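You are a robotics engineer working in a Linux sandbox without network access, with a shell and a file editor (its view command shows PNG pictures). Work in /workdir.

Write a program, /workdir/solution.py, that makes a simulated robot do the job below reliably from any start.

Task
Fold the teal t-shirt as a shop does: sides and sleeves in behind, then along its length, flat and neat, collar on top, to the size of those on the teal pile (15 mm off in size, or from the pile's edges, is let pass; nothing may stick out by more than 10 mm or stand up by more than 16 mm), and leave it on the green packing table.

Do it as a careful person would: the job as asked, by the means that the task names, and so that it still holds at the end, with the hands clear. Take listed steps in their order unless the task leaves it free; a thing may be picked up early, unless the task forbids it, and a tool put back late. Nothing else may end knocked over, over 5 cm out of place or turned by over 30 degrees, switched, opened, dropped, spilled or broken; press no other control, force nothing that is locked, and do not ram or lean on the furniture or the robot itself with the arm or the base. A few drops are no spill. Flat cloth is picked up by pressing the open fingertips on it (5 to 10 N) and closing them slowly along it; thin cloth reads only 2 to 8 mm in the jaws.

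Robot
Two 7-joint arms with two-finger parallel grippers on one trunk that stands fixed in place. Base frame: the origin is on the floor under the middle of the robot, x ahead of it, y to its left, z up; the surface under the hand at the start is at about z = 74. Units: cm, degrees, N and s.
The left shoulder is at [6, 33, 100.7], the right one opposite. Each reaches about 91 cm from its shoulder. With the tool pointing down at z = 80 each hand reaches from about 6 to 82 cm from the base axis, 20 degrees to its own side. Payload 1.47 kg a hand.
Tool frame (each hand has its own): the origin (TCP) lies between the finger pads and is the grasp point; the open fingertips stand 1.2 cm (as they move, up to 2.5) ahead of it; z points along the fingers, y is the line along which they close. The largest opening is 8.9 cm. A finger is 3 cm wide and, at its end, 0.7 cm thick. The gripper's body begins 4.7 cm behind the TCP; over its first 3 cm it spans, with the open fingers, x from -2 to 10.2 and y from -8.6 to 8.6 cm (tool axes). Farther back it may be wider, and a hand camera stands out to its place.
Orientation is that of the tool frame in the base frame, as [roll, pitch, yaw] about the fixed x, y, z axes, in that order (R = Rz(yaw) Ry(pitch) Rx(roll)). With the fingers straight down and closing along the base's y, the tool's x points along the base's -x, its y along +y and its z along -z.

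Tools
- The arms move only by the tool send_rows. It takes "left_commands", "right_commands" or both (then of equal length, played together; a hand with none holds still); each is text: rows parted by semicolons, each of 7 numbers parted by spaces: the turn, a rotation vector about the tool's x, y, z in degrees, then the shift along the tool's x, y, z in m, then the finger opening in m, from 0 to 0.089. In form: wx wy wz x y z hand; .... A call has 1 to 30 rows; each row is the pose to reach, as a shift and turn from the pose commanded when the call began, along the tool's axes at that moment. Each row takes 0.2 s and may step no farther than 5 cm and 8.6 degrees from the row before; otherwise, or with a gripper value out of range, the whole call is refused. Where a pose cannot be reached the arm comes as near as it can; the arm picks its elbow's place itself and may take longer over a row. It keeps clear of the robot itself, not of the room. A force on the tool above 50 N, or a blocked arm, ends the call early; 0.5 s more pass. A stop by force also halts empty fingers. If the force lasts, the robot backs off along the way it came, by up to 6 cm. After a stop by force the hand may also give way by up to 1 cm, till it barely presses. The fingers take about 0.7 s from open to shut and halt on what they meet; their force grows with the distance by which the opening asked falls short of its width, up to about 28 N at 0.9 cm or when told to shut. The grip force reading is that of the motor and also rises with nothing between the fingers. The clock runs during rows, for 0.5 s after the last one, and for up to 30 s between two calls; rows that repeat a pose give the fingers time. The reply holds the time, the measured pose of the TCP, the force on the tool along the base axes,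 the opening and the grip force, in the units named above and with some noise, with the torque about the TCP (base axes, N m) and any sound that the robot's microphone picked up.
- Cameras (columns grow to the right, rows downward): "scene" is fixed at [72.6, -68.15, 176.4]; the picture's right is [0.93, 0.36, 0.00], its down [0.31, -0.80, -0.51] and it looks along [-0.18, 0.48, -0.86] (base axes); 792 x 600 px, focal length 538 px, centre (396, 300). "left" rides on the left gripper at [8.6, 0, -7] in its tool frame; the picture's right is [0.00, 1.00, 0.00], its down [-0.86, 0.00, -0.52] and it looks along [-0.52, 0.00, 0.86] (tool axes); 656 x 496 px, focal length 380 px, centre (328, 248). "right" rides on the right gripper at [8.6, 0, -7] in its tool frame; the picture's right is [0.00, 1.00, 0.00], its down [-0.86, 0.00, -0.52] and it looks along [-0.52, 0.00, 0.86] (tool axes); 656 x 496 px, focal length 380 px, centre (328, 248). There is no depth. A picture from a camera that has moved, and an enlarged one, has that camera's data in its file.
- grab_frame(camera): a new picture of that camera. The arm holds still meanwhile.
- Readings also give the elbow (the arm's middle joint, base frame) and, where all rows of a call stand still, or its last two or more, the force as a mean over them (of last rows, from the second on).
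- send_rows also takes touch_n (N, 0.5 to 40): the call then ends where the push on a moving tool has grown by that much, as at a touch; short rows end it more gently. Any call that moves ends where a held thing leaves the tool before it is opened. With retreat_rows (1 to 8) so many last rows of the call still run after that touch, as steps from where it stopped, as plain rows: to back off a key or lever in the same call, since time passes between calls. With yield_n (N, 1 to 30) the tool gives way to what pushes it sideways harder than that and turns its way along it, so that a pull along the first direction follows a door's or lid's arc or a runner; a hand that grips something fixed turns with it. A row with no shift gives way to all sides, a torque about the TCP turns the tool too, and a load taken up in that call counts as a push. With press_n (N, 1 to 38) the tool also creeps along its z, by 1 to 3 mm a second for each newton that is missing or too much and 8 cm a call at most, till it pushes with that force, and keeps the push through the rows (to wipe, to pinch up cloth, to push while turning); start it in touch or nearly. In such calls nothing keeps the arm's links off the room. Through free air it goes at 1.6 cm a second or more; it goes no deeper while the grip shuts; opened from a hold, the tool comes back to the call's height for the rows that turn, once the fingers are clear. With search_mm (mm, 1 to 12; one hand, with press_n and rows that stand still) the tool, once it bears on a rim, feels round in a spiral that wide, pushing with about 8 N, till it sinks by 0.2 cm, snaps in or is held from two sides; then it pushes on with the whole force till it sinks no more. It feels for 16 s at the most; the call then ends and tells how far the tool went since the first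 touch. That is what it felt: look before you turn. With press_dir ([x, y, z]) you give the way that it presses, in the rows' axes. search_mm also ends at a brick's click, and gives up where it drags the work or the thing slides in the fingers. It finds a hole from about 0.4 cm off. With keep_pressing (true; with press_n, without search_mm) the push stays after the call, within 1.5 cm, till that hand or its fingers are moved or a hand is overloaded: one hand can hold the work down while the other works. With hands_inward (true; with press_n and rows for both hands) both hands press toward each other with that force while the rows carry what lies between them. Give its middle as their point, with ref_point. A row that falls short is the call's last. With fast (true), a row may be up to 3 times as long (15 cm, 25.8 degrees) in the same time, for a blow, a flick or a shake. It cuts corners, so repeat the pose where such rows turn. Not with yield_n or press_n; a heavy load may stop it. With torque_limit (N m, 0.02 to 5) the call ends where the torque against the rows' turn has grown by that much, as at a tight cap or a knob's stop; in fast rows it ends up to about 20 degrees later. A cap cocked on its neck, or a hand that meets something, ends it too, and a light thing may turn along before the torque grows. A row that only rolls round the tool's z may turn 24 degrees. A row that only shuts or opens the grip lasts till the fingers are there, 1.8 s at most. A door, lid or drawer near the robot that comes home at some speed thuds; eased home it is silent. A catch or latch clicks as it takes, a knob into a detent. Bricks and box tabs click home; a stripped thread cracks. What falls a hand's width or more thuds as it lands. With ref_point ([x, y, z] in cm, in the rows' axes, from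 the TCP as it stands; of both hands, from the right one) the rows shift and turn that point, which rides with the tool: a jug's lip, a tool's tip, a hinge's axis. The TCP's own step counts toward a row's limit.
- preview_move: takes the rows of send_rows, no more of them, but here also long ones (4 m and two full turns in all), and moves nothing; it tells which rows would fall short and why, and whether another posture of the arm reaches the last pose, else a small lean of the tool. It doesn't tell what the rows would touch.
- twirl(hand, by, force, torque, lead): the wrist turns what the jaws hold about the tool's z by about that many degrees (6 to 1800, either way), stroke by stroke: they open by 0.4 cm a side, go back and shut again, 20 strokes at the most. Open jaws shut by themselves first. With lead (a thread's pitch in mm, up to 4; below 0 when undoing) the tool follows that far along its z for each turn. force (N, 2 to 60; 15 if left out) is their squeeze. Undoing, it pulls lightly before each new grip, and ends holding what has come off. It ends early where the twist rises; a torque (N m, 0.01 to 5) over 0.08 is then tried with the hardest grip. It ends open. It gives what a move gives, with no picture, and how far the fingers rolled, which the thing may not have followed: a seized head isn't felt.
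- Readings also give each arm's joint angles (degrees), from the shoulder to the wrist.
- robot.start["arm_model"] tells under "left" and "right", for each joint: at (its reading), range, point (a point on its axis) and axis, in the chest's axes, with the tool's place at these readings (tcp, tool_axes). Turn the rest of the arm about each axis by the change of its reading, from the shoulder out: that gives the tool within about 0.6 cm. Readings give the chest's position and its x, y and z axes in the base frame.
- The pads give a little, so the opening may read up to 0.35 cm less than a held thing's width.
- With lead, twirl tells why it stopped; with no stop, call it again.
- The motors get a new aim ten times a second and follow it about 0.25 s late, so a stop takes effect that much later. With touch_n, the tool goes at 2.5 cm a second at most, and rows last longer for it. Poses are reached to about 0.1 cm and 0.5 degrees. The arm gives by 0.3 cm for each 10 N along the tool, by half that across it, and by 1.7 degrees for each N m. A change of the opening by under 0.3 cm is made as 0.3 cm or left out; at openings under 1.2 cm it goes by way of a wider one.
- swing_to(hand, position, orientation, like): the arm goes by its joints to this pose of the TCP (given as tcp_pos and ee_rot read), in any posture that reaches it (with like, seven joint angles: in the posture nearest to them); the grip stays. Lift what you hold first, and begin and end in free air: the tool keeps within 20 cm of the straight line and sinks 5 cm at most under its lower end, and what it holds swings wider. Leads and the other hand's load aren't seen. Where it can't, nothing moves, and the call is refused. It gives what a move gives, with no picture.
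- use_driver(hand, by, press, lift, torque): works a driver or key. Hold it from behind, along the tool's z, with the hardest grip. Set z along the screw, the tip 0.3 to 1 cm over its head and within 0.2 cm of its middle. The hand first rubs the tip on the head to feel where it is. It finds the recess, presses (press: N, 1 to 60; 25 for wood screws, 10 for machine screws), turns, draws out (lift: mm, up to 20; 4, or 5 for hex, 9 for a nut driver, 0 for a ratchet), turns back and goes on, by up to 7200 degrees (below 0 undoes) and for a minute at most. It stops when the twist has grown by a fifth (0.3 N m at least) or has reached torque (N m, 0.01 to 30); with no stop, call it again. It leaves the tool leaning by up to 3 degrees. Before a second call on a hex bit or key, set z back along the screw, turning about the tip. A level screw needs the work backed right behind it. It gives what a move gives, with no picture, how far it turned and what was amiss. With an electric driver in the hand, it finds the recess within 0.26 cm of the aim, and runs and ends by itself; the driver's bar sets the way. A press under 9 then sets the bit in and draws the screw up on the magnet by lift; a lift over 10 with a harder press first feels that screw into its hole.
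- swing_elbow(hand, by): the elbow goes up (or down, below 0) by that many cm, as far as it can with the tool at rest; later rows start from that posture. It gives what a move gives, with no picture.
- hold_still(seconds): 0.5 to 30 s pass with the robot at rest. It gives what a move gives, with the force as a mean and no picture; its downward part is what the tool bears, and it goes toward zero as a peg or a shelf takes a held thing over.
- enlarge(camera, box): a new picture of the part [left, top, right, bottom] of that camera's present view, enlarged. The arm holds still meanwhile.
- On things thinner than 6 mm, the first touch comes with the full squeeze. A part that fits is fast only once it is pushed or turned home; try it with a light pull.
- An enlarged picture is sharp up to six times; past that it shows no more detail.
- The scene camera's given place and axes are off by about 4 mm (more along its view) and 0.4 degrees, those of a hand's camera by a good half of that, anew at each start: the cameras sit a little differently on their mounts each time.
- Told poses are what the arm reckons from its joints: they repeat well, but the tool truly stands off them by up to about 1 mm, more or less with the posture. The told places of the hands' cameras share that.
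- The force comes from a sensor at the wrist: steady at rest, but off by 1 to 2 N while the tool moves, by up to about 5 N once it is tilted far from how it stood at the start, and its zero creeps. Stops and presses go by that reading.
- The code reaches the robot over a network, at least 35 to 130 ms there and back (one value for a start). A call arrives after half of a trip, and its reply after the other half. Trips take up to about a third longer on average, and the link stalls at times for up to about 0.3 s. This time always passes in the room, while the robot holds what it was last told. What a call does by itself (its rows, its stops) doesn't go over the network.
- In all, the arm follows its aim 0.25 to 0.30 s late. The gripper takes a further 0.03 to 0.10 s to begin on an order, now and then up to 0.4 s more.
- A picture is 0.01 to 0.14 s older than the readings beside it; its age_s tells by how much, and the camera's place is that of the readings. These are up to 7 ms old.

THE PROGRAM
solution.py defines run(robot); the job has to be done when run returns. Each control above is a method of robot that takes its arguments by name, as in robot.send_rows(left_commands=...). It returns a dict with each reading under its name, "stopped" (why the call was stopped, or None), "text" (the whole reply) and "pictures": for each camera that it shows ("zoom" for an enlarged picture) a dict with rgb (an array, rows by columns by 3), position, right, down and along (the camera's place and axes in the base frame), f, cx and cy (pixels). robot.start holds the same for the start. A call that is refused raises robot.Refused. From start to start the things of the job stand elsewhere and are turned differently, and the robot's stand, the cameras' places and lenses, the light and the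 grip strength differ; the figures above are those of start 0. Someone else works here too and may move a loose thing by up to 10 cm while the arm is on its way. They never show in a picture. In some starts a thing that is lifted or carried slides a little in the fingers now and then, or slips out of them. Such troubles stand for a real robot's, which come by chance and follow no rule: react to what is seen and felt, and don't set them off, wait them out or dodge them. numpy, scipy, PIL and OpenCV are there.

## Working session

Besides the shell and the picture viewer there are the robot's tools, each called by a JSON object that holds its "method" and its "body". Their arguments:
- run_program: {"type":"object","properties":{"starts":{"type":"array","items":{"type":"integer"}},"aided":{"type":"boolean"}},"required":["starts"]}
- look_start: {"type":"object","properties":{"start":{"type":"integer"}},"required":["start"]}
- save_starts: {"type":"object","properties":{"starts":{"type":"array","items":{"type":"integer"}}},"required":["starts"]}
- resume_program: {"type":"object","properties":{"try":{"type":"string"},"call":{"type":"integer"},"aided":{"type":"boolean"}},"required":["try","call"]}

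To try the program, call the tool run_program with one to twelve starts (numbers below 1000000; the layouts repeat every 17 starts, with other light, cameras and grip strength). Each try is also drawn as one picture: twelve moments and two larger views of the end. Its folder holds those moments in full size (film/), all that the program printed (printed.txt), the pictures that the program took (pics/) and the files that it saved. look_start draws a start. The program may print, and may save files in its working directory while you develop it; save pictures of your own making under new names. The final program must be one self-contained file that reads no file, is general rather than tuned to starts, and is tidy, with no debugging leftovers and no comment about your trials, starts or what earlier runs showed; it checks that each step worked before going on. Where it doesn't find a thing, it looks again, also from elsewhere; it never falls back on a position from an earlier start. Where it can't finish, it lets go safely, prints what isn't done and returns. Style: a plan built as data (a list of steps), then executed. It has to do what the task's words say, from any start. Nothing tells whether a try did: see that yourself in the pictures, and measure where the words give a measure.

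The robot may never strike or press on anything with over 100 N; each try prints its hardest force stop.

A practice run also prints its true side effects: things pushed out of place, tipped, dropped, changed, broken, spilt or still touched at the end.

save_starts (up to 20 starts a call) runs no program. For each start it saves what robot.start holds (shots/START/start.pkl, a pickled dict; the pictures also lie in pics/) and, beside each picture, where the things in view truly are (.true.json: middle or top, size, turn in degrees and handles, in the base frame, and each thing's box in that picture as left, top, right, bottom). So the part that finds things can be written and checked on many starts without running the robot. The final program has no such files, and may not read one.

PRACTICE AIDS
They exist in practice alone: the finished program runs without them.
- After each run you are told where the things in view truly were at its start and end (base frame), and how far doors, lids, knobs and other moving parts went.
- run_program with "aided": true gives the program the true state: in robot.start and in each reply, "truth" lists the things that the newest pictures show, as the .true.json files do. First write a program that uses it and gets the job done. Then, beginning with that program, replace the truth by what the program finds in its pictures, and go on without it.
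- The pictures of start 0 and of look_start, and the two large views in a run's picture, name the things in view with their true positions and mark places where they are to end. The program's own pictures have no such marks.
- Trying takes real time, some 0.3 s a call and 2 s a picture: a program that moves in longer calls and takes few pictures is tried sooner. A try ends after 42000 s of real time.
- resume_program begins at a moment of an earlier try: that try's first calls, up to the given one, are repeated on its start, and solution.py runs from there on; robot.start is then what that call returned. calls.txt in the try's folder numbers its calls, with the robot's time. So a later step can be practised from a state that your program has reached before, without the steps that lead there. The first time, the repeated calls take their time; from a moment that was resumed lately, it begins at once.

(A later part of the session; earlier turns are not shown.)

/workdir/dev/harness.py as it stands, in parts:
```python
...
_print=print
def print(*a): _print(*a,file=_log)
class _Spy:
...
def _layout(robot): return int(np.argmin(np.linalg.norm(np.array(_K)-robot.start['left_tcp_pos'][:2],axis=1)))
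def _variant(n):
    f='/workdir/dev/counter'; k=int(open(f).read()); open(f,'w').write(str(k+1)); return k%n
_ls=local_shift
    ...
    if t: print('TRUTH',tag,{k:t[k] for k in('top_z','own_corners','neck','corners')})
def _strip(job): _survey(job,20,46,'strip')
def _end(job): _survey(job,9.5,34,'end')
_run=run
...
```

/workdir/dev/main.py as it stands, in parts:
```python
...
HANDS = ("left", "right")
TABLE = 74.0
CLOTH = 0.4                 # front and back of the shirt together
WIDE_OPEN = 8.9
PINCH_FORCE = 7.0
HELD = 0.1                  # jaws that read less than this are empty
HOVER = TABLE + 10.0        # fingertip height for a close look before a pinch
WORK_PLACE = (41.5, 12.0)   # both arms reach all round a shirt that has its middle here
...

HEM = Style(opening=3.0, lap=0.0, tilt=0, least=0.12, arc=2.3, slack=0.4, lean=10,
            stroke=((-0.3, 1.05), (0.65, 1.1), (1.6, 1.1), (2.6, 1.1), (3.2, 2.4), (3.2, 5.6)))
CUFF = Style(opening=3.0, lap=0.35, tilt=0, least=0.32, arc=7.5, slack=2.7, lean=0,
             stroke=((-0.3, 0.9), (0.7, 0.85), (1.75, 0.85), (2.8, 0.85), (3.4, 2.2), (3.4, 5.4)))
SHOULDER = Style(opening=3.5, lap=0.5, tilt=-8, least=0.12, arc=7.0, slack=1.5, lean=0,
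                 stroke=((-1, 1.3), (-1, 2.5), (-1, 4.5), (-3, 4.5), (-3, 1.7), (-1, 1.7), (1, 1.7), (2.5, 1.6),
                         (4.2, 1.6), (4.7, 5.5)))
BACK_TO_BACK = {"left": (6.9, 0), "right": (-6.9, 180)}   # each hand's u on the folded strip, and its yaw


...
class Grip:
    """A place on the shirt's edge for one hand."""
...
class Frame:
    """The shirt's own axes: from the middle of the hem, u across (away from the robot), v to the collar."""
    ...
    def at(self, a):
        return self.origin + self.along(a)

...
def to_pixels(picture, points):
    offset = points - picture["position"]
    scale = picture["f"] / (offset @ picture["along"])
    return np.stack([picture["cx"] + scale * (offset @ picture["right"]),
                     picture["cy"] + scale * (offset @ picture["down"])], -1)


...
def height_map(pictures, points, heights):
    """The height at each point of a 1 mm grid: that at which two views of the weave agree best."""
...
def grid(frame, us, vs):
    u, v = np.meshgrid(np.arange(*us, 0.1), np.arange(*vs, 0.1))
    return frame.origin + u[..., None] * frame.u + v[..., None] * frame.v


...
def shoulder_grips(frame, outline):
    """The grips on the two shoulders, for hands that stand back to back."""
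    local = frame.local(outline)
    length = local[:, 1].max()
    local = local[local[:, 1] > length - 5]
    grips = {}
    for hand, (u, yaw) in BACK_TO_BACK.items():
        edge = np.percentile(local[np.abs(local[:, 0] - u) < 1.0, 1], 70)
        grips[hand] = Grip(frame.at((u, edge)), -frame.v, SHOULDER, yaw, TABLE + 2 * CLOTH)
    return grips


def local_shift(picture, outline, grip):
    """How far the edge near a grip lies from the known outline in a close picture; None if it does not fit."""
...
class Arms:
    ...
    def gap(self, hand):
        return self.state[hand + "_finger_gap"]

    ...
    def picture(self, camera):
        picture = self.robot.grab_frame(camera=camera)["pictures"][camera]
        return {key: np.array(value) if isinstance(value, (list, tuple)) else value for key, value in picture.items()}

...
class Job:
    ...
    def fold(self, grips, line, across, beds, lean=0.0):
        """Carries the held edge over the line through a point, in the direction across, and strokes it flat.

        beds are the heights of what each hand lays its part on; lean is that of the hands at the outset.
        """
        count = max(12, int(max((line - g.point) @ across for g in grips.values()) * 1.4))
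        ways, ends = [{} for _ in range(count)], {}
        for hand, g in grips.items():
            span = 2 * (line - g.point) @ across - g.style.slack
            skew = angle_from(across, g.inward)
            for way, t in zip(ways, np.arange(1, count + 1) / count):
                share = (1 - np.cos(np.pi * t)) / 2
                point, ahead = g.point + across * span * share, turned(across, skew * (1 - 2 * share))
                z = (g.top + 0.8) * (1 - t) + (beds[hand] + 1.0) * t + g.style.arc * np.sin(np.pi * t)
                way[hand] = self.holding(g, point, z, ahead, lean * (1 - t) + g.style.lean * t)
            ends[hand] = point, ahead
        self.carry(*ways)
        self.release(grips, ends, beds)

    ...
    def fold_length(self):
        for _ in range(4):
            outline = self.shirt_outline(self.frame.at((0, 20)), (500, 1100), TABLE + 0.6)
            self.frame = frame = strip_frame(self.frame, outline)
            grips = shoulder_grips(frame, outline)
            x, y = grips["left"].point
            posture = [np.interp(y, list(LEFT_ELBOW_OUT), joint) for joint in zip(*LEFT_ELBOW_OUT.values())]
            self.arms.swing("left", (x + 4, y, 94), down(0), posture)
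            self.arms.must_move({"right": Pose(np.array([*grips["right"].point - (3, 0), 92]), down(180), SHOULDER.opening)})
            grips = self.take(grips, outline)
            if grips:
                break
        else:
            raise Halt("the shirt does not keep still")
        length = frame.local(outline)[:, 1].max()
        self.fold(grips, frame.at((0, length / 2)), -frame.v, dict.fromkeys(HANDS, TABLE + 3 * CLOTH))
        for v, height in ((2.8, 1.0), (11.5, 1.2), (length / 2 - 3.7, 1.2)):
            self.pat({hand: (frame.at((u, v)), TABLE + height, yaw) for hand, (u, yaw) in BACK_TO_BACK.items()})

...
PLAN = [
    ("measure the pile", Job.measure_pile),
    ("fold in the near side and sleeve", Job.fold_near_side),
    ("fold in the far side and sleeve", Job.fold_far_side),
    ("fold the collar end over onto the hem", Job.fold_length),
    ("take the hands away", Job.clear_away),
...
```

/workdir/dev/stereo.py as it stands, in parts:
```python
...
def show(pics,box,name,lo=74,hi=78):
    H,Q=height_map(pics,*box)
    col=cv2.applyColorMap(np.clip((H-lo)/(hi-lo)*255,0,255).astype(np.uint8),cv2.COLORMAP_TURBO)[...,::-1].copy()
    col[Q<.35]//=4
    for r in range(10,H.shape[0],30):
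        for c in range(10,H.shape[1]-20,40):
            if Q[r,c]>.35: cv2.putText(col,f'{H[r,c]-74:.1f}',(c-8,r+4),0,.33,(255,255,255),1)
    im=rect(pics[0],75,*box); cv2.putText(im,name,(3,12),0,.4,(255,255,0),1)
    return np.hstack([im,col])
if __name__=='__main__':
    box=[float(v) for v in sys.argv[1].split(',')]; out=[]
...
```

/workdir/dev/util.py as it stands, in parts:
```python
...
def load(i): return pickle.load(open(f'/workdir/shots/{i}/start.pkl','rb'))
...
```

```bash
cd /workdir; cat > dev/sum.sh <<'E'
for r in /workdir/runs/$1; do echo "== $(basename $r) $(cat $r/printed.txt | tr '\n' ' ' | cut -c1-200)"; grep -h "^OUT\|STOP\|Stopped\|^NOTE\|^HELD\|shift None" $r/log.txt | sed 's/  */ /g; s/, /,/g' | cut -c1-170; echo "pinches: $(grep -c 'pinch<take' $r/log.txt)"; done
E
bash dev/sum.sh '026_*'; python3 dev/show.py strip '026_*'; python3 dev/show.py end '026_*'
```

```text
== 026_start0 high arc 
HELD [0.48,0.45] neck [40.7,-6.9,74.2] mid [43.6,10.6,74.5]
OUT near [9.3,9.4,9.4,9.3,9.0,8.6,8.8,8.8,9.0] far [15.1,15.2,15.0,15.1,15.1,20.8,23.5,20.1,14.0] v [-0.3 39.7] area 982
HELD [0.48,0.36] neck [42.3,-6.6,74.2] mid [42.0,10.7,74.7]
OUT near [8.0,8.2,8.4,8.6,8.6,8.4,8.3,8.2,8.1] far [9.7,9.7,9.5,9.2,8.9,8.6,8.9,8.8,8.8] v [-0.7 38.9] area 659
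HELD [0.36,0.57] neck [42.0,22.7,75.9] mid [41.4,20.1,75.2]
pinches: 6
== 026_start10 big bite 
HELD [0.42,0.42] neck [41.1,31.4,74.2] mid [43.8,13.6,74.5]
OUT near [8.3,8.6,9.1,9.4,9.3,9.1,9.1,8.7,8.2] far [15.4,15.5,15.3,15.1,15.1,20.4,23.3,20.4,14.3] v [-0.4 39.8] area 977
HELD [0.46,0.42] neck [42.0,31.2,74.2] mid [42.2,13.4,74.7]
OUT near [7.7,8.1,8.6,8.9,9.0,8.9,8.5,8.2,7.2] far [9.1,9.2,9.0,8.9,8.6,7.9,7.6,7.6,7.3] v [-0.5 39.1] area 640
HELD [0.46,0.3] neck [43.3,1.3,76.9] mid [41.8,4.5,75.3]
pinches: 6
== 026_start11 big bite 
HELD [0.41,0.41] neck [41.1,30.5,74.2] mid [43.6,12.9,74.5]
OUT near [9.7,9.8,9.8,9.7,9.5,9.2,8.8,8.4,7.9] far [15.0,15.0,14.9,14.8,14.7,20.7,23.3,19.1,13.2] v [-0.3 39.7] area 981
HELD [0.41,0.37] neck [41.9,30.5,74.2] mid [42.0,12.8,74.7]
OUT near [7.7,8.0,8.3,8.5,8.5,8.4,8.2,7.8,7.4] far [9.5,9.4,9.3,9.3,9.2,9.1,9.2,9.2,9.3] v [-0.9 39.4] area 666
HELD [0.2,0.44] neck [40.7,0.8,76.8] mid [41.4,3.4,75.1]
pinches: 6
== 026_start14 big bite 
HELD [0.33,0.4] neck [40.7,-7.1,74.2] mid [43.5,10.6,74.5]
OUT near [8.9,9.2,9.2,9.2,9.2,9.0,9.0,9.1,9.0] far [15.3,15.3,15.1,15.0,14.9,20.4,23.1,19.7,13.5] v [-0. 39.7] area 973
HELD [0.4,0.35] neck [41.3,-7.0,74.2] mid [41.8,10.8,74.7]
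OUT near [8.1,8.4,8.5,8.6,8.5,8.4,8.4,8.5,8.2] far [9.5,9.6,9.6,9.5,9.3,9.2,9.0,8.8,8.4] v [-0.6 39.1] area 672
HELD [0.4,0.2] neck [42.2,22.1,76.9] mid [41.9,19.7,75.1]
pinches: 6
== 026_start2 high arc 
HELD [0.47,0.45] neck [40.9,-6.8,74.2] mid [43.6,10.7,74.5]
OUT near [9.6,9.6,9.6,9.4,9.0,8.2,8.1,7.9,7.7] far [14.8,14.8,14.9,14.9,15.0,20.8,23.4,19.3,12.8] v [-0.3 39.3] area 965
HELD [0.53,0.45] neck [42.3,-6.5,74.2] mid [42.1,10.8,74.7]
OUT near [7.8,8.1,8.5,8.8,8.9,8.7,8.7,8.6,8.3] far [9.6,9.5,9.3,9.1,8.7,8.4,8.6,8.6,8.5] v [-1. 39.] area 657
HELD [0.6,0.33] neck [40.8,22.6,76.9] mid [41.4,20.8,75.2]
pinches: 6
== 026_start3 high arc 
HELD [0.39,0.39] neck [41.0,30.6,74.2] mid [43.8,12.9,74.5]
OUT near [9.4,9.5,9.4,9.3,8.9,8.3,8.1,8.0,7.7] far [14.4,14.4,14.6,14.7,14.7,21.2,23.0,18.1,11.7] v [-0.4 38.9] area 950
HELD [0.39,0.36] neck [43.0,30.2,74.2] mid [42.6,12.7,74.8]
OUT near [7.7,8.0,8.5,8.8,8.6,8.2,7.8,7.6,7.3] far [9.6,9.6,9.4,9.1,8.5,9.0,9.3,9.6,8.4] v [-0.5 38.6] area 644
HELD [0.2,0.39] neck [40.5,1.3,76.5] mid [41.5,4.3,75.2]
pinches: 6
== 026_start6 high arc 
HELD [0.43,0.41] neck [40.5,30.7,74.2] mid [43.5,13.2,74.5]
OUT near [8.9,8.9,8.8,8.7,8.3,7.9,7.5,7.4,7.2] far [14.8,14.9,15.0,15.0,14.9,20.7,23.5,20.0,13.9] v [-0.4 39.8] area 948
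HELD [0.41,0.43] neck [42.8,30.3,74.2] mid [42.8,12.9,74.8]
OUT near [7.8,8.1,8.5,8.7,8.9,8.5,8.0,7.6,7.0] far [10.1,9.9,9.8,9.6,9.2,9.1,9.8,10.1,9.0] v [-1.1 39. ] area 667
HELD [0.35,0.35] neck [40.9,3.4,76.6] mid [41.8,4.0,75.3]
pinches: 8
== 026_start7 big bite 
HELD [0.41,0.36] neck [40.6,30.9,74.2] mid [43.5,13.2,74.5]
OUT near [8.8,8.9,8.8,8.8,8.6,8.2,8.7,8.8,8.9] far [15.0,14.9,14.9,14.9,14.8,20.7,23.5,20.0,14.1] v [-0.4 39.8] area 970
HELD [0.41,0.41] neck [41.5,30.4,74.2] mid [42.1,13.0,74.7]
OUT near [8.0,8.3,8.4,8.5,8.6,8.3,8.6,8.7,8.6] far [9.7,9.8,9.9,9.7,9.3,8.9,9.0,8.8,8.5] v [-0.6 39.1] area 675
HELD [0.27,0.53] neck [41.8,1.4,76.6] mid [41.6,3.8,75.2]
pinches: 6
```

```bash
cd /workdir && cat > dev/show.py <<'E'
import sys,glob,pickle; sys.path[:0]=['/workdir/dev']
import numpy as np, cv2, main as S
from PIL import Image
def ortho(path,vs,heights):
    ps,o,v,t=pickle.load(open(path,'rb')); F=S.Frame(o,v); G=S.grid(F,(-11.5,11.5),vs); k=1.0 if vs[1]>30 else 1.3
    G2=cv2.resize(G,None,fx=k,fy=k)
    im=cv2.remap(ps[0]['rgb'],(S.to_pixels(ps[0],np.dstack([G2,np.full(G2.shape[:2],75. if vs[1]>30 else 75.5)]))-.5).astype(np.float32),None,cv2.INTER_CUBIC)
    im=np.clip(im*(150/np.percentile(im[...,1],70)),0,255).astype(np.uint8)
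    cv2.putText(im,path.split('/')[3].replace('start','')+(f" top {t['top_z']}" if t else ''),(3,12),0,.45,(255,255,0),1)
    if not heights: return im
    H=S.height_map(ps,G,np.arange(73.6,79.6,.1)); Z=np.where(np.isnan(H),74.3,H); Z=cv2.medianBlur(Z.astype(np.float32),5)
    col=cv2.applyColorMap(np.clip((Z-74)/4.5*255,0,255).astype(np.uint8),cv2.COLORMAP_TURBO)[...,::-1].copy(); col[np.isnan(H)]//=3
    col=cv2.resize(col,im.shape[1::-1])
    for r in range(35,Z.shape[0],30):
        for c in range(40,Z.shape[1]-30,30):
            if not np.isnan(H[r,c]): cv2.putText(col,f'{H[r,c]-74:.1f}',(int(c*k)-9,int(r*k)+4),0,.36,(0,0,0),1)
    return np.vstack([im,col])
if __name__=='__main__':
    tag=sys.argv[1]; out=[]; hs='-h' in sys.argv
    for a in sys.argv[2:]:
        for run in sorted(glob.glob(f'/workdir/runs/{a}')):
            for f in sorted(glob.glob(f'{run}/survey_{tag}*.pkl')): out.append(ortho(f,(-2.5,41) if tag=='strip' else (-3,22),hs))
    n=min(len(out),(8 if len(out)<9 else 6) if tag=='strip' else 4 if len(out) in(7,8) else 6); out+=[out[0]*0]*(-len(out)%n)
    Image.fromarray(np.vstack([np.hstack(out[i:i+n]) for i in range(0,len(out),n)])).save(f'/workdir/pics/{tag}.png')
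E
python3 dev/show.py strip '026_*'; python3 dev/show.py end '026_*'
```

```text
(no output)
```

View /workdir/pics/strip.png

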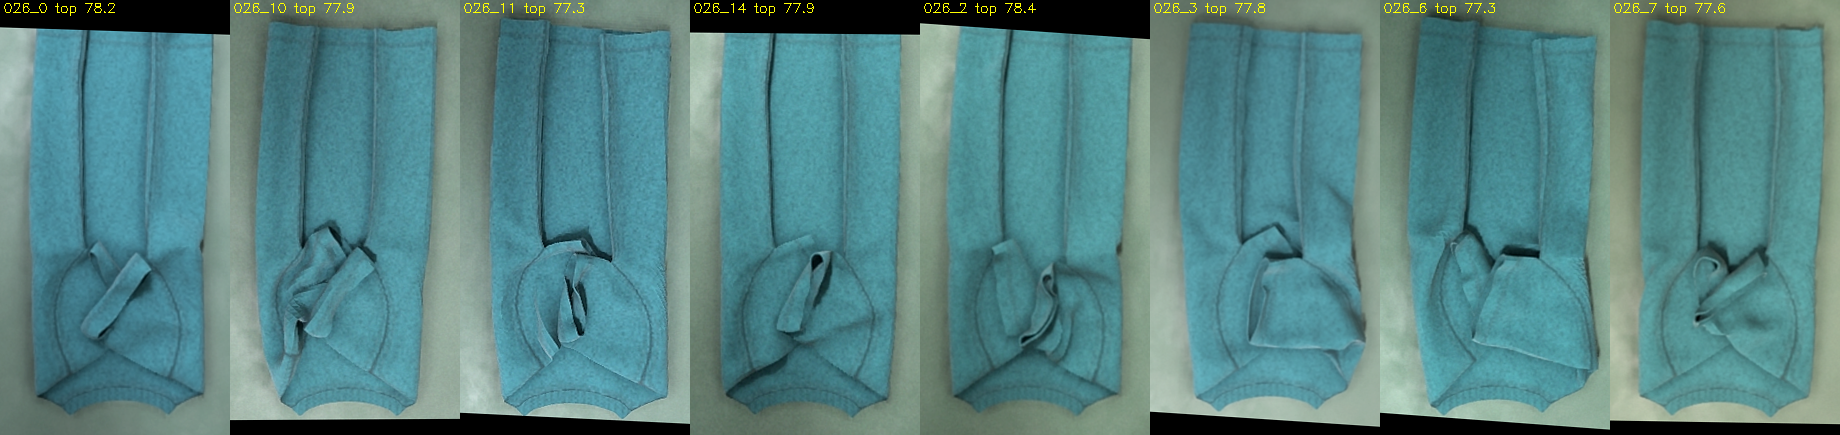

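View /workdir/pics/end.png

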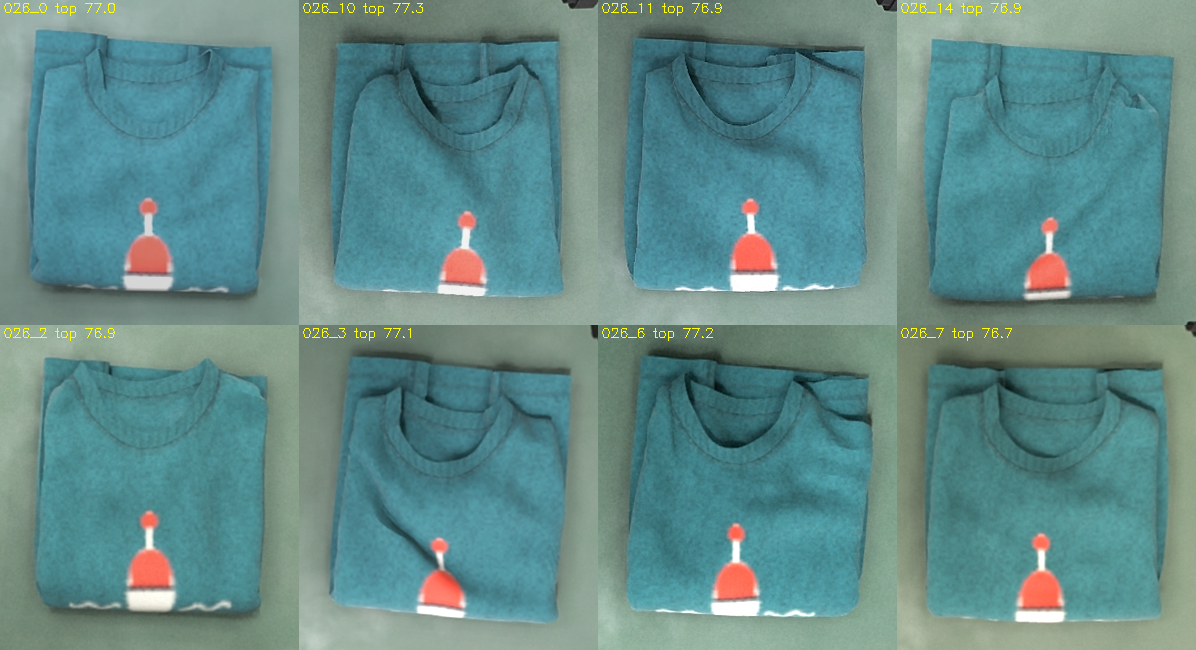

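```bash
cd /workdir && cat > dev/ed.py <<'E'
s=open('/workdir/dev/main.py').read()
def rep(a,b):
    global s
    assert s.count(a)==1,(s.count(a),a)
    s=s.replace(a,b)
def between(a,b,new):
    global s
    i=s.index(a); j=s.index(b,i); s=s[:i]+new+s[j:]
def save():
    import ast; ast.parse(s); open('/workdir/dev/main.py','w').write(s)
E
python3 - <<'E'
import sys; sys.path[:0]=['dev']
from ed import *
rep('''                share = (1 - np.cos(np.pi * t)) / 2
''','''                share = (t + (1 - np.cos(np.pi * t)) / 2) / 2
''')
rep('''                z = (g.top + 0.8) * (1 - t) + (beds[hand] + 1.0) * t + g.style.arc * np.sin(np.pi * t)
''','''                rise = min(g.style.arc, CLIMB * span * share, DESCENT * span * (1 - share))
                z = (g.top + 0.9) * (1 - share) + (beds[hand] + 1.0) * share + rise
''')
rep("PINCH_FORCE = 7.0\n","PINCH_FORCE = 7.0\nCLIMB, DESCENT = 1.0, 0.7   # slopes of a carry at which the hanging cloth neither drags the rest nor goes slack\n")
rep("arc=2.3, slack=0.4","arc=2.3, slack=0.5")
rep("arc=7.5, slack=2.7","arc=7.5, slack=1.7")
rep("arc=7.0, slack=1.5","arc=8.0, slack=1.3")
between('    local = local[local[:, 1] > length - 5]\n    grips = {}','    return grips\n\n\ndef local_shift','''    sides = local[(local[:, 1] > length - 7) & (local[:, 1] < length - 4), 0]
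    local = local[local[:, 1] > length - 5]
    grips = {}
    for hand, (side, yaw) in BACK_TO_BACK.items():
        u = side * (np.median(np.abs(sides[sides * side > 0])) - SHOULDER_INSET)
        edge = local[np.abs(local[:, 0] - u + side * 0.5) < 0.3, 1].max()
        grips[hand] = Grip(frame.at((u, edge)), -frame.v, SHOULDER, yaw, TABLE + 2 * CLOTH)
''')
rep('''BACK_TO_BACK = {"left": (6.9, 0), "right": (-6.9, 180)}   # each hand's u on the folded strip, and its yaw
''','''SHOULDER_INSET = 1.1
BACK_TO_BACK = {"left": (1, 0), "right": (-1, 180)}   # each hand's side of the folded strip, and its yaw
''')
rep("(frame.at((u, v)), TABLE + height, yaw) for hand, (u, yaw) in","(frame.at((side * 6.8, v)), TABLE + height, yaw) for hand, (side, yaw) in")
save()
E
cat > dev/e15.py <<'E'
_rl=Job.release
def _rl2(self,grips,ends,beds):
    for h in grips: self.arms.picture(h)
    t=self.arms.robot.truth
    if t: print('HELD',[self.arms.gap(h) for h in HANDS],'neck',t['neck'],'mid',t['centre'])
    _rl(self,grips,ends,beds)
Job.release=_rl2
E
cat dev/e15.py >> dev/harness.py
sed -i 's/def _strip(job): _survey(job,20,46/def _strip(job): _survey(job,20+(3 if job.frame.v[1]<0 else 3)*job.frame.v[1],48/' dev/harness.py
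cat > dev/e15.py <<'E'
def run(robot):
    global CUFF,SHOULDER,SHOULDER_INSET
    k=_layout(robot); print('layout',k)
    PLAN.insert(3,('s',_strip)); PLAN.append(('e',_end))
    if k in(7,10,14,0,13,1): CUFF=replace(CUFF,arc=4.5)
    if k in(7,14,3,2,13,5): SHOULDER=replace(SHOULDER,tilt=0,opening=3.2)
    if k in(13,1,5,9): SHOULDER_INSET=.6; SHOULDER=replace(SHOULDER,lap=.8)
    _print('arc',CUFF.arc,'tilt',SHOULDER.tilt,'inset',SHOULDER_INSET)
    _run(_Spy(robot))
E
cat > dev/mk.sh <<'E'
cd /workdir; cat dev/main.py dev/harness.py dev/$1.py > solution.py; python3 -c "import ast;ast.parse(open('solution.py').read())"; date
E
bash dev/mk.sh e15
```

```text
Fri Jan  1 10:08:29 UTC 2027
```

{"method": "run_program", "body": {"starts": [7,10,14,0,11,3,6,2,13,1,5,9], "aided": true}}

```text
start 7: the program ran to its end; ended at 103 s after 75 calls; force stops 0; side effects: none; picture: runs/027_start7/film.png
truly, at the start (base frame, cm): green packing table top [52.5, 8.0, 74.0], turned 90.0 degrees; teal t-shirt middle [47.7, 13.5, 74.2], its own corners (two of the hem, then the upper outer ends) [[62.6, -7.1, 74.2], [32.5, -6.9, 74.3], [24.7, 23.8, 74.3], [70.8, 23.4, 74.3]], the middle of its top edge [47.8, 31.5, 74.2], 100% lying open; folded teal t-shirt middle [33.8, -23.4, 77.0], turned -88.0 degrees; folded teal t-shirt middle [34.4, -22.9, 75.0], turned -90.0 degrees; white laundry tub middle [71.0, -24.7, 78.2], turned -90.0 degrees
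truly, at the end (base frame, cm): green packing table top [52.5, 8.0, 74.0], turned 90.0 degrees; teal t-shirt middle [41.6, 3.9, 75.0], its own corners (two of the hem, then the upper outer ends) [[45.1, -6.9, 75.5], [36.7, -7.8, 75.5], [45.3, 3.7, 75.1], [40.0, 4.5, 74.5]], the middle of its top edge [42.1, -3.7, 74.6], 32% lying open; folded teal t-shirt middle [33.8, -23.4, 77.0], turned -88.0 degrees; folded teal t-shirt middle [34.4, -22.9, 75.0], turned -90.0 degrees; white laundry tub middle [71.0, -24.7, 78.2], turned -90.0 degrees
arc 4.5 tilt 0 inset 1.1

start 10: the program ran to its end; ended at 102 s after 69 calls; force stops 0; side effects: none; picture: runs/027_start10/film.png
truly, at the start (base frame, cm): green packing table top [52.5, 8.0, 74.0], turned 90.0 degrees; teal t-shirt middle [47.7, 13.5, 74.2], its own corners (two of the hem, then the upper outer ends) [[64.4, -5.7, 74.2], [34.3, -8.2, 74.3], [23.9, 21.7, 74.3], [69.8, 25.5, 74.3]], the middle of its top edge [46.2, 31.4, 74.2], 100% lying open; folded teal t-shirt middle [37.0, -26.3, 77.0], turned -84.0 degrees; folded teal t-shirt middle [37.6, -25.5, 75.0], turned -86.0 degrees; white laundry tub middle [67.2, -28.2, 78.2], turned -82.0 degrees
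truly, at the end (base frame, cm): green packing table top [52.5, 8.0, 74.0], turned 90.0 degrees; teal t-shirt middle [41.3, 3.4, 75.1], its own corners (two of the hem, then the upper outer ends) [[45.3, -7.6, 75.6], [37.1, -7.6, 75.4], [44.6, 3.1, 76.1], [40.3, 4.3, 74.5]], the middle of its top edge [42.5, -3.9, 74.6], 30% lying open; folded teal t-shirt middle [37.0, -26.3, 77.0], turned -84.0 degrees; folded teal t-shirt middle [37.6, -25.5, 75.0], turned -86.0 degrees; white laundry tub middle [67.2, -28.2, 78.2], turned -82.0 degrees
arc 4.5 tilt -8 inset 1.1

start 14: the program ran to its end; ended at 113 s after 81 calls; force stops 0; side effects: none; picture: runs/027_start14/film.png
truly, at the start (base frame, cm): green packing table top [52.4, 8.0, 74.0], turned 90.0 degrees; teal t-shirt middle [47.7, 12.6, 74.2], its own corners (two of the hem, then the upper outer ends) [[33.8, 33.9, 74.2], [63.9, 32.1, 74.3], [70.1, 1.1, 74.3], [24.1, 3.8, 74.3]], the middle of its top edge [46.6, -5.4, 74.2], 100% lying open; folded teal t-shirt middle [33.9, -23.9, 77.0], turned -87.0 degrees; folded teal t-shirt middle [34.5, -23.4, 75.0], turned -90.0 degrees; white laundry tub middle [69.0, -31.4, 78.2], turned -95.0 degrees
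truly, at the end (base frame, cm): green packing table top [52.4, 8.0, 74.0], turned 90.0 degrees; teal t-shirt middle [41.5, 20.8, 75.0], its own corners (two of the hem, then the upper outer ends) [[37.2, 31.6, 75.2], [46.2, 32.3, 75.6], [37.9, 20.8, 74.5], [44.9, 21.7, 75.1]], the middle of its top edge [41.3, 27.9, 74.8], 32% lying open; folded teal t-shirt middle [33.9, -23.9, 77.0], turned -87.0 degrees; folded teal t-shirt middle [34.5, -23.4, 75.0], turned -90.0 degrees; white laundry tub middle [69.0, -31.4, 78.2], turned -95.0 degrees
arc 4.5 tilt 0 inset 1.1

start 0: the program ran to its end; ended at 91 s after 69 calls; force stops 0; side effects: none; picture: runs/027_start0/film.png
truly, at the start (base frame, cm): green packing table top [52.5, 8.0, 74.0], turned 90.0 degrees; teal t-shirt middle [47.7, 12.5, 74.2], its own corners (two of the hem, then the upper outer ends) [[34.4, 34.2, 74.2], [64.4, 31.7, 74.3], [69.8, 0.5, 74.3], [23.9, 4.4, 74.3]], the middle of its top edge [46.1, -5.4, 74.2], 100% lying open; folded teal t-shirt middle [37.1, -25.9, 77.0], turned -77.0 degrees; folded teal t-shirt middle [37.5, -25.0, 75.0], turned -80.0 degrees; yellow polishing cloth middle [68.5, 55.1, 76.3], its own corners [[65.3, 56.3, 74.7], [66.2, 48.7, 74.1], [70.3, 59.1, 78.3], [73.0, 68.9, 73.7]], 22% lying open
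truly, at the end (base frame, cm): green packing table top [52.5, 8.0, 74.0], turned 90.0 degrees; teal t-shirt middle [41.8, 20.8, 75.0], its own corners (two of the hem, then the upper outer ends) [[36.3, 31.8, 75.9], [45.3, 31.8, 75.4], [38.4, 20.5, 74.5], [45.0, 22.0, 75.2]], the middle of its top edge [40.4, 28.7, 74.6], 31% lying open; folded teal t-shirt middle [37.1, -25.9, 77.0], turned -77.0 degrees; folded teal t-shirt middle [37.5, -25.0, 75.0], turned -80.0 degrees; white laundry tub middle [68.3, -32.9, 78.2], turned -95.0 degrees
arc 4.5 tilt -8 inset 1.1

start 11: the program ran to its end; ended at 103 s after 71 calls; force stops 0; side effects: none; picture: runs/027_start11/film.png
truly, at the start (base frame, cm): green packing table top [57.5, 3.0, 74.0], turned 90.0 degrees; teal t-shirt middle [52.7, 8.5, 74.2], its own corners (two of the hem, then the upper outer ends) [[67.3, -12.4, 74.2], [37.2, -11.7, 74.3], [29.9, 19.1, 74.3], [76.0, 18.1, 74.3]], the middle of its top edge [53.1, 26.5, 74.2], 100% lying open; folded teal t-shirt middle [40.4, -28.4, 77.0], turned -87.0 degrees; folded teal t-shirt middle [41.0, -27.8, 75.0], turned -89.0 degrees; yellow polishing cloth middle [73.5, 50.1, 76.3], its own corners [[70.3, 51.3, 74.7], [71.2, 43.7, 74.1], [75.3, 54.1, 78.3], [78.0, 63.9, 73.7]], 22% lying open
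truly, at the end (base frame, cm): green packing table top [57.5, 3.0, 74.0], turned 90.0 degrees; teal t-shirt middle [41.3, 2.6, 75.0], its own corners (two of the hem, then the upper outer ends) [[44.8, -7.7, 75.7], [36.5, -8.0, 75.5], [44.8, 2.3, 75.4], [37.0, 1.3, 74.7]], the middle of its top edge [41.5, -5.9, 74.6], 30% lying open; folded teal t-shirt middle [40.4, -28.4, 77.0], turned -87.0 degrees; folded teal t-shirt middle [41.0, -27.8, 75.0], turned -89.0 degrees; white laundry tub middle [73.8, -35.2, 78.2], turned -86.0 degrees
arc 7.5 tilt -8 inset 1.1

start 3: the program ran to its end; ended at 112 s after 81 calls; force stops 0; side effects: none; picture: runs/027_start3/film.png
truly, at the start (base frame, cm): green packing table top [57.4, 8.0, 74.0], turned 90.0 degrees; teal t-shirt middle [52.7, 13.5, 74.2], its own corners (two of the hem, then the upper outer ends) [[66.6, -7.9, 74.2], [36.5, -6.1, 74.3], [30.3, 25.0, 74.3], [76.3, 22.3, 74.3]], the middle of its top edge [53.8, 31.5, 74.2], 100% lying open; folded teal t-shirt middle [42.0, -23.2, 77.0], turned -92.0 degrees; folded teal t-shirt middle [42.5, -22.7, 75.0], turned -95.0 degrees; yellow polishing cloth middle [73.5, 55.2, 76.3], its own corners [[70.3, 56.4, 74.7], [71.2, 48.8, 74.1], [75.3, 59.2, 78.3], [78.0, 69.0, 73.7]], 22% lying open
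truly, at the end (base frame, cm): green packing table top [57.4, 8.0, 74.0], turned 90.0 degrees; teal t-shirt middle [41.7, 4.1, 75.1], its own corners (two of the hem, then the upper outer ends) [[45.8, -7.4, 75.8], [36.4, -7.2, 75.5], [45.0, 4.0, 76.1], [43.5, 4.9, 74.5]], the middle of its top edge [42.3, -3.0, 74.6], 32% lying open; folded teal t-shirt middle [42.0, -23.2, 77.0], turned -92.0 degrees; folded teal t-shirt middle [42.5, -22.7, 75.0], turned -95.0 degrees; white laundry tub middle [72.2, -31.5, 78.2], turned -91.0 degrees
arc 7.5 tilt 0 inset 1.1

start 6: the program ran to its end; ended at 109 s after 75 calls; force stops 0; side effects: none; picture: runs/027_start6/film.png
truly, at the start (base frame, cm): green packing table top [52.4, 8.0, 74.0], turned 90.0 degrees; teal t-shirt middle [47.7, 13.5, 74.2], its own corners (two of the hem, then the upper outer ends) [[63.6, -6.3, 74.2], [33.5, -7.6, 74.3], [24.2, 22.6, 74.3], [70.2, 24.6, 74.3]], the middle of its top edge [46.9, 31.5, 74.2], 100% lying open; folded teal t-shirt middle [39.7, -23.3, 77.0], turned -85.0 degrees; folded teal t-shirt middle [40.3, -22.7, 75.0], turned -88.0 degrees
truly, at the end (base frame, cm): green packing table top [52.4, 8.0, 74.0], turned 90.0 degrees; teal t-shirt middle [41.7, 4.0, 75.1], its own corners (two of the hem, then the upper outer ends) [[46.9, -7.3, 75.7], [36.7, -7.8, 75.5], [45.6, 4.1, 75.9], [43.9, 5.8, 74.5]], the middle of its top edge [42.9, -3.5, 74.6], 33% lying open; folded teal t-shirt middle [39.7, -23.3, 77.0], turned -85.0 degrees; folded teal t-shirt middle [40.3, -22.7, 75.0], turned -88.0 degrees; white laundry tub middle [68.3, -29.2, 78.2], turned -91.0 degrees
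arc 7.5 tilt -8 inset 1.1

start 2: the program ran to its end; ended at 95 s after 69 calls; force stops 0; side effects: none; picture: runs/027_start2/film.png
truly, at the start (base frame, cm): green packing table top [52.4, 8.0, 74.0], turned 90.0 degrees; teal t-shirt middle [47.7, 12.6, 74.2], its own corners (two of the hem, then the upper outer ends) [[31.3, 31.9, 74.2], [61.3, 34.0, 74.3], [71.4, 4.0, 74.3], [25.5, 0.8, 74.3]], the middle of its top edge [49.0, -5.4, 74.2], 100% lying open; folded teal t-shirt middle [35.6, -23.6, 77.0], turned -99.0 degrees; folded teal t-shirt middle [36.0, -23.2, 75.0], turned -102.0 degrees; yellow polishing cloth middle [68.5, 55.1, 76.3], its own corners [[65.3, 56.4, 74.7], [66.2, 48.8, 74.1], [70.3, 59.1, 78.3], [73.0, 69.0, 73.7]], 22% lying open; white laundry tub middle [65.3, -27.5, 78.2], turned -96.0 degrees
truly, at the end (base frame, cm): green packing table top [52.4, 8.0, 74.0], turned 90.0 degrees; teal t-shirt middle [42.1, 22.6, 75.1], its own corners (two of the hem, then the upper outer ends) [[35.5, 31.9, 75.6], [44.2, 33.4, 75.1], [38.4, 20.8, 74.5], [45.0, 24.7, 75.5]], the middle of its top edge [40.5, 31.1, 74.6], 29% lying open; folded teal t-shirt middle [35.6, -23.6, 77.0], turned -99.0 degrees; folded teal t-shirt middle [36.0, -23.2, 75.0], turned -102.0 degrees; white laundry tub middle [65.3, -27.5, 78.2], turned -96.0 degrees
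arc 7.5 tilt 0 inset 1.1

start 13: the program ran to its end; ended at 103 s after 69 calls; force stops 0; side effects: none; picture: runs/027_start13/film.png
truly, at the start (base frame, cm): green packing table top [52.5, 8.0, 74.0], turned 90.0 degrees; teal t-shirt middle [47.7, 12.5, 74.2], its own corners (two of the hem, then the upper outer ends) [[31.2, 31.9, 74.2], [61.3, 34.1, 74.3], [71.4, 4.1, 74.3], [25.5, 0.8, 74.3]], the middle of its top edge [49.0, -5.4, 74.2], 100% lying open; folded teal t-shirt middle [34.6, -24.7, 77.0], turned -88.0 degrees; folded teal t-shirt middle [35.2, -24.2, 75.0], turned -91.0 degrees; yellow polishing cloth middle [68.5, 55.1, 76.3], its own corners [[65.3, 56.3, 74.7], [66.2, 48.7, 74.1], [70.3, 59.1, 78.3], [73.0, 68.9, 73.7]], 22% lying open; white laundry tub middle [65.2, -31.4, 78.2], turned -83.0 degrees
truly, at the end (base frame, cm): green packing table top [52.5, 8.0, 74.0], turned 90.0 degrees; teal t-shirt middle [42.1, 20.4, 75.0], its own corners (two of the hem, then the upper outer ends) [[36.6, 31.1, 75.9], [45.5, 31.2, 75.3], [38.1, 21.3, 74.5], [45.5, 21.3, 75.1]], the middle of its top edge [41.1, 28.0, 74.6], 31% lying open; folded teal t-shirt middle [34.6, -24.7, 77.0], turned -88.0 degrees; folded teal t-shirt middle [35.2, -24.2, 75.0], turned -91.0 degrees; white laundry tub middle [65.2, -31.4, 78.2], turned -83.0 degrees
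arc 4.5 tilt 0 inset 0.6

start 1: the program ran to its end; ended at 93 s after 69 calls; force stops 0; side effects: none; picture: runs/027_start1/film.png
truly, at the start (base frame, cm): green packing table top [52.5, 8.0, 74.0], turned 90.0 degrees; teal t-shirt middle [47.7, 13.5, 74.2], its own corners (two of the hem, then the upper outer ends) [[63.5, -6.4, 74.2], [33.5, -7.6, 74.3], [24.3, 22.7, 74.3], [70.3, 24.5, 74.3]], the middle of its top edge [47.0, 31.5, 74.2], 100% lying open; folded teal t-shirt middle [36.7, -23.6, 77.0], turned -89.0 degrees; folded teal t-shirt middle [37.3, -23.1, 75.0], turned -91.0 degrees; white laundry tub middle [63.9, -28.4, 78.2], turned -85.0 degrees; yellow polishing cloth middle [68.5, 55.1, 76.3], its own corners [[65.3, 56.3, 74.7], [66.2, 48.7, 74.1], [70.3, 59.1, 78.3], [73.0, 68.9, 73.7]], 22% lying open
truly, at the end (base frame, cm): green packing table top [52.5, 8.0, 74.0], turned 90.0 degrees; teal t-shirt middle [41.9, 3.7, 75.0], its own corners (two of the hem, then the upper outer ends) [[45.8, -7.0, 75.8], [37.0, -7.2, 75.7], [45.5, 3.1, 75.6], [38.1, 2.5, 74.5]], the middle of its top edge [41.6, -4.3, 74.6], 31% lying open; folded teal t-shirt middle [36.7, -23.6, 77.0], turned -89.0 degrees; folded teal t-shirt middle [37.3, -23.1, 75.0], turned -91.0 degrees; white laundry tub middle [63.9, -28.4, 78.2], turned -85.0 degrees
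arc 4.5 tilt -8 inset 0.6

start 5: the program ran to its end; ended at 96 s after 72 calls; force stops 0; side effects: none; picture: runs/027_start5/film.png
truly, at the start (base frame, cm): green packing table top [52.4, 8.0, 74.0], turned 90.0 degrees; teal t-shirt middle [47.7, 13.5, 74.2], its own corners (two of the hem, then the upper outer ends) [[61.5, -7.9, 74.2], [31.5, -6.1, 74.3], [25.3, 25.0, 74.3], [71.3, 22.2, 74.3]], the middle of its top edge [48.8, 31.5, 74.2], 100% lying open; folded teal t-shirt middle [36.9, -24.3, 77.0], turned -83.0 degrees; folded teal t-shirt middle [37.4, -23.4, 75.0], turned -85.0 degrees; yellow polishing cloth middle [68.5, 55.1, 76.3], its own corners [[65.3, 56.4, 74.7], [66.2, 48.8, 74.1], [70.3, 59.1, 78.3], [73.0, 69.0, 73.7]], 22% lying open; white laundry tub middle [66.3, -25.9, 78.2], turned -84.0 degrees
truly, at the end (base frame, cm): green packing table top [52.4, 8.0, 74.0], turned 90.0 degrees; teal t-shirt middle [41.6, 3.7, 75.1], its own corners (two of the hem, then the upper outer ends) [[44.2, -7.1, 75.6], [36.4, -7.4, 75.4], [42.6, 3.2, 74.9], [39.7, 5.2, 74.9]], the middle of its top edge [42.3, -4.1, 74.8], 31% lying open; folded teal t-shirt middle [36.9, -24.3, 77.0], turned -83.0 degrees; folded teal t-shirt middle [37.4, -23.4, 75.0], turned -85.0 degrees; white laundry tub middle [66.3, -25.9, 78.2], turned -84.0 degrees
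arc 7.5 tilt 0 inset 0.6

start 9: the program ran to its end; ended at 101 s after 71 calls; force stops 0; side effects: none; picture: runs/027_start9/film.png
truly, at the start (base frame, cm): green packing table top [57.5, 8.0, 74.0], turned 90.0 degrees; teal t-shirt middle [52.7, 12.5, 74.2], its own corners (two of the hem, then the upper outer ends) [[39.5, 34.3, 74.2], [69.5, 31.6, 74.3], [74.7, 0.3, 74.3], [28.8, 4.5, 74.3]], the middle of its top edge [51.0, -5.4, 74.2], 100% lying open; folded teal t-shirt middle [44.0, -23.9, 77.0], turned -84.0 degrees; folded teal t-shirt middle [44.6, -23.1, 75.0], turned -87.0 degrees
truly, at the end (base frame, cm): green packing table top [57.5, 8.0, 74.0], turned 90.0 degrees; teal t-shirt middle [41.8, 20.2, 75.0], its own corners (two of the hem, then the upper outer ends) [[36.9, 30.8, 75.8], [45.8, 30.6, 75.2], [38.2, 21.6, 74.5], [44.3, 20.2, 74.9]], the middle of its top edge [41.3, 28.2, 74.6], 31% lying open; folded teal t-shirt middle [44.0, -23.9, 77.0], turned -84.0 degrees; folded teal t-shirt middle [44.6, -23.1, 75.0], turned -87.0 degrees; white laundry tub middle [72.5, -25.7, 78.2], turned -99.0 degrees
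arc 7.5 tilt -8 inset 0.6
```

```bash
cd /workdir; bash dev/sum.sh '027_*' | sed 's/ mid .*//; s/ area.*//' | paste -sd' ' | sed 's/==/\n==/g; s/ OUT/\n  OUT/g'; python3 dev/show.py strip '027_*'; python3 dev/show.py end '027_*'
```

```text
== 027_start0 arc 4.5 tilt -8 inset 1.1  HELD [0.48,0.45] neck [41.3,-7.3,74.2]
  OUT near [9.3,9.3,9.3,9.2,9.3,9.2,9.1,9.1,9.5] far [15.4,15.4,15.3,15.2,15.1,21.0,23.8,20.1,14.2] v [-0.4 39.9] HELD [0.48,0.36] neck [41.4,-7.2,74.2]
  OUT near [8.5,8.5,8.6,8.7,8.7,8.7,8.7,8.6,9.0] far [9.5,9.6,9.5,9.6,9.7,9.7,9.7,9.4,9.3] v [-0.6 39.7] HELD [0.72,0.21] neck [41.2,22.8,77.1] pinches: 6 
== 027_start1 arc 4.5 tilt -8 inset 0.6  HELD [0.43,0.49] neck [41.1,31.3,74.2]
  OUT near [8.9,9.1,9.2,9.1,9.2,9.1,9.2,9.2,9.2] far [15.4,15.3,15.3,15.1,15.1,20.9,23.6,20.2,14.2] v [-0.4 39.9] HELD [0.49,0.43] neck [41.8,31.1,74.2]
  OUT near [8.4,8.4,8.6,8.4,8.4,8.4,8.3,8.2,8.1] far [9.5,9.4,9.4,9.4,9.5,9.5,9.6,9.6,9.7] v [-0.4 39.5] HELD [0.64,0.61] neck [41.7,2.3,76.6] pinches: 6 
== 027_start10 arc 4.5 tilt -8 inset 1.1  HELD [0.42,0.46] neck [41.4,31.0,74.2]
  OUT near [9.4,9.5,9.5,9.4,9.5,9.6,9.6,9.3,9.1] far [14.6,14.7,14.7,14.7,14.7,20.9,23.1,18.5,12.3] v [-0.7 39.3] HELD [0.34,0.3] neck [42.2,30.8,74.2]
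  OUT near [8.4,8.5,8.5,8.5,8.4,8.5,8.5,8.3,8.1] far [9.0,9.2,9.2,9.2,9.1,9.0,9.2,9.1,9.0] v [-0.5 39.1] HELD [0.19,0.49] neck [41.6,0.6,77.1] pinches: 6 
== 027_start11 arc 7.5 tilt -8 inset 1.1  HELD [0.41,0.48] neck [41.2,30.4,74.2]
  OUT near [9.9,9.9,9.8,9.6,9.6,9.5,9.4,9.3,9.2] far [14.5,14.5,14.6,14.6,14.6,21.0,23.1,18.3,12.1] v [-0.5 39.4] HELD [0.44,0.37] neck [42.0,30.2,74.2]
  OUT near [8.2,8.2,8.4,8.5,8.5,8.4,8.3,8.3,8.1] far [9.2,9.3,9.4,9.1,9.1,9.2,9.3,9.4,9.4] v [-0.4 39.5] HELD [0.37,0.51] neck [41.4,-0.1,76.6] pinches: 6 
== 027_start13 arc 4.5 tilt 0 inset 0.6  HELD [0.37,0.44] neck [41.5,-7.3,74.2]
  OUT near [9.3,9.3,9.3,9.2,9.1,9.1,9.3,9.2,9.3] far [15.3,15.3,15.2,15.2,15.1,21.2,23.6,19.1,13.1] v [-0.5 39.5] HELD [0.39,0.44] neck [42.0,-7.1,74.2]
  OUT near [8.5,8.6,8.7,8.6,8.7,8.6,8.9,8.7,8.8] far [9.3,9.4,9.5,9.4,9.4,9.5,9.5,9.4,9.5] v [-0.6 39.2] HELD [0.48,0.23] neck [41.3,23.0,77.2] pinches: 6 
== 027_start14 arc 4.5 tilt 0 inset 1.1  HELD [0.4,0.33] neck [41.2,-6.5,74.2]
  OUT near [9.0,9.0,9.1,9.2,9.1,9.0,9.3,9.1,9.2] far [14.3,14.4,14.4,14.6,14.6,21.3,22.5,17.5,11.0] v [-0.7 38.9] HELD [0.4,0.45] neck [42.0,-6.3,74.2]
  OUT near [8.3,8.5,8.5,8.6,8.5,8.3,8.5,8.3,8.4] far [8.8,9.1,9.4,9.4,9.5,9.6,9.6,9.5,9.6] v [-0.5 39. ] HELD [0.53,0.28] neck [41.8,23.3,77.3] pinches: 10 
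== 027_start2 arc 7.5 tilt 0 inset 1.1  HELD [0.47,0.45] neck [41.6,-7.2,74.2]
  OUT near [9.3,9.5,9.5,9.5,9.4,9.3,9.5,9.4,9.5] far [15.3,15.3,15.2,15.2,15.1,21.2,23.8,19.5,13.5] v [-0.3 39.6] HELD [0.47,0.47] neck [42.2,-7.0,74.2]
  OUT near [8.3,8.5,8.5,8.5,8.4,8.4,8.4,8.3,8.4] far [9.3,9.4,9.4,9.4,9.4,9.5,9.5,9.4,9.3] v [-0.4 39.4] HELD [0.45,0.25] neck [41.9,23.0,76.9] pinches: 6 
== 027_start3 arc 7.5 tilt 0 inset 1.1  HELD [0.45,0.39] neck [41.5,31.0,74.2]
  OUT near [9.5,9.5,9.5,9.4,9.2,9.2,9.1,9.1,9.1] far [14.6,14.6,14.8,14.8,14.9,21.5,23.1,18.3,12.1] v [-0.7 39.2] HELD [0.39,0.39] neck [42.1,30.8,74.2]
  OUT near [8.4,8.6,8.7,8.7,8.6,8.7,8.6,8.6,8.6] far [9.2,9.4,9.3,9.3,9.3,9.2,9.0,9.6,8.8] v [-0.5 39.3] HELD [0.31,0.2] neck [41.4,0.1,77.2] pinches: 10 
== 027_start5 arc 7.5 tilt 0 inset 0.6  HELD [0.33,0.35] neck [41.6,31.2,74.2]
  OUT near [9.3,9.4,9.5,9.4,9.3,9.3,9.3,9.2,9.1] far [15.1,15.1,15.0,15.0,14.9,20.9,23.4,19.4,13.3] v [-0.3 39.7] HELD [0.44,0.4] neck [42.2,30.9,74.2]
  OUT near [8.2,8.2,8.5,8.5,8.6,8.6,8.7,8.5,8.3] far [8.7,8.9,9.1,9.1,9.0,8.9,8.9,9.0,9.0] v [-0.5 39.3] HELD [0.59,0.48] neck [42.3,1.4,77.1] pinches: 6 
== 027_start6 arc 7.5 tilt -8 inset 1.1  HELD [0.43,0.41] neck [41.1,31.1,74.2]
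  OUT near [8.7,8.9,9.0,9.1,9.1,9.1,9.0,9.2,9.2] far [15.2,15.2,15.2,15.1,15.1,21.0,23.8,20.2,14.4] v [-0.5 40.1] HELD [0.43,0.49] neck [41.7,30.9,74.2]
  OUT near [8.1,8.2,8.4,8.5,8.5,8.4,8.3,8.4,8.3] far [9.8,9.7,9.8,9.8,9.6,9.3,8.6,9.5,9.6] v [-0.6 39.6] HELD [0.41,0.49] neck [41.8,2.6,77.2] pinches: 8 
== 027_start7 arc 4.5 tilt 0 inset 1.1  HELD [0.41,0.41] neck [41.1,30.9,74.2]
  OUT near [8.9,9.1,9.2,9.2,9.1,9.1,9.1,9.1,9.0] far [15.0,15.0,15.1,15.1,15.0,21.2,23.7,19.7,13.9] v [-0.6 39.8] HELD [0.41,0.48] neck [41.6,30.8,74.2]
  OUT near [8.2,8.4,8.5,8.5,8.7,8.5,8.5,8.6,8.5] far [8.6,9.3,9.8,9.9,9.8,9.5,9.3,9.9,10.1] v [-0.5 39.7] HELD [0.27,0.48] neck [40.5,2.6,77.0] pinches: 8 
== 027_start9 arc 7.5 tilt -8 inset 0.6  HELD [0.36,0.44] neck [41.0,-7.4,74.2]
  OUT near [8.8,9.0,9.0,9.0,8.9,8.8,9.2,9.3,9.2] far [15.5,15.5,15.4,15.2,15.2,20.9,23.7,19.9,13.7] v [-0.1 39.6] HELD [0.47,0.47] neck [41.6,-7.1,74.2]
  OUT near [8.3,8.5,8.5,8.6,8.6,8.6,8.7,8.8,8.7] far [9.5,9.6,9.7,9.7,9.7,9.6,9.6,9.4,9.5] v [-0.4 39.2] HELD [0.47,0.47] neck [41.6,21.9,76.9] pinches: 6
```

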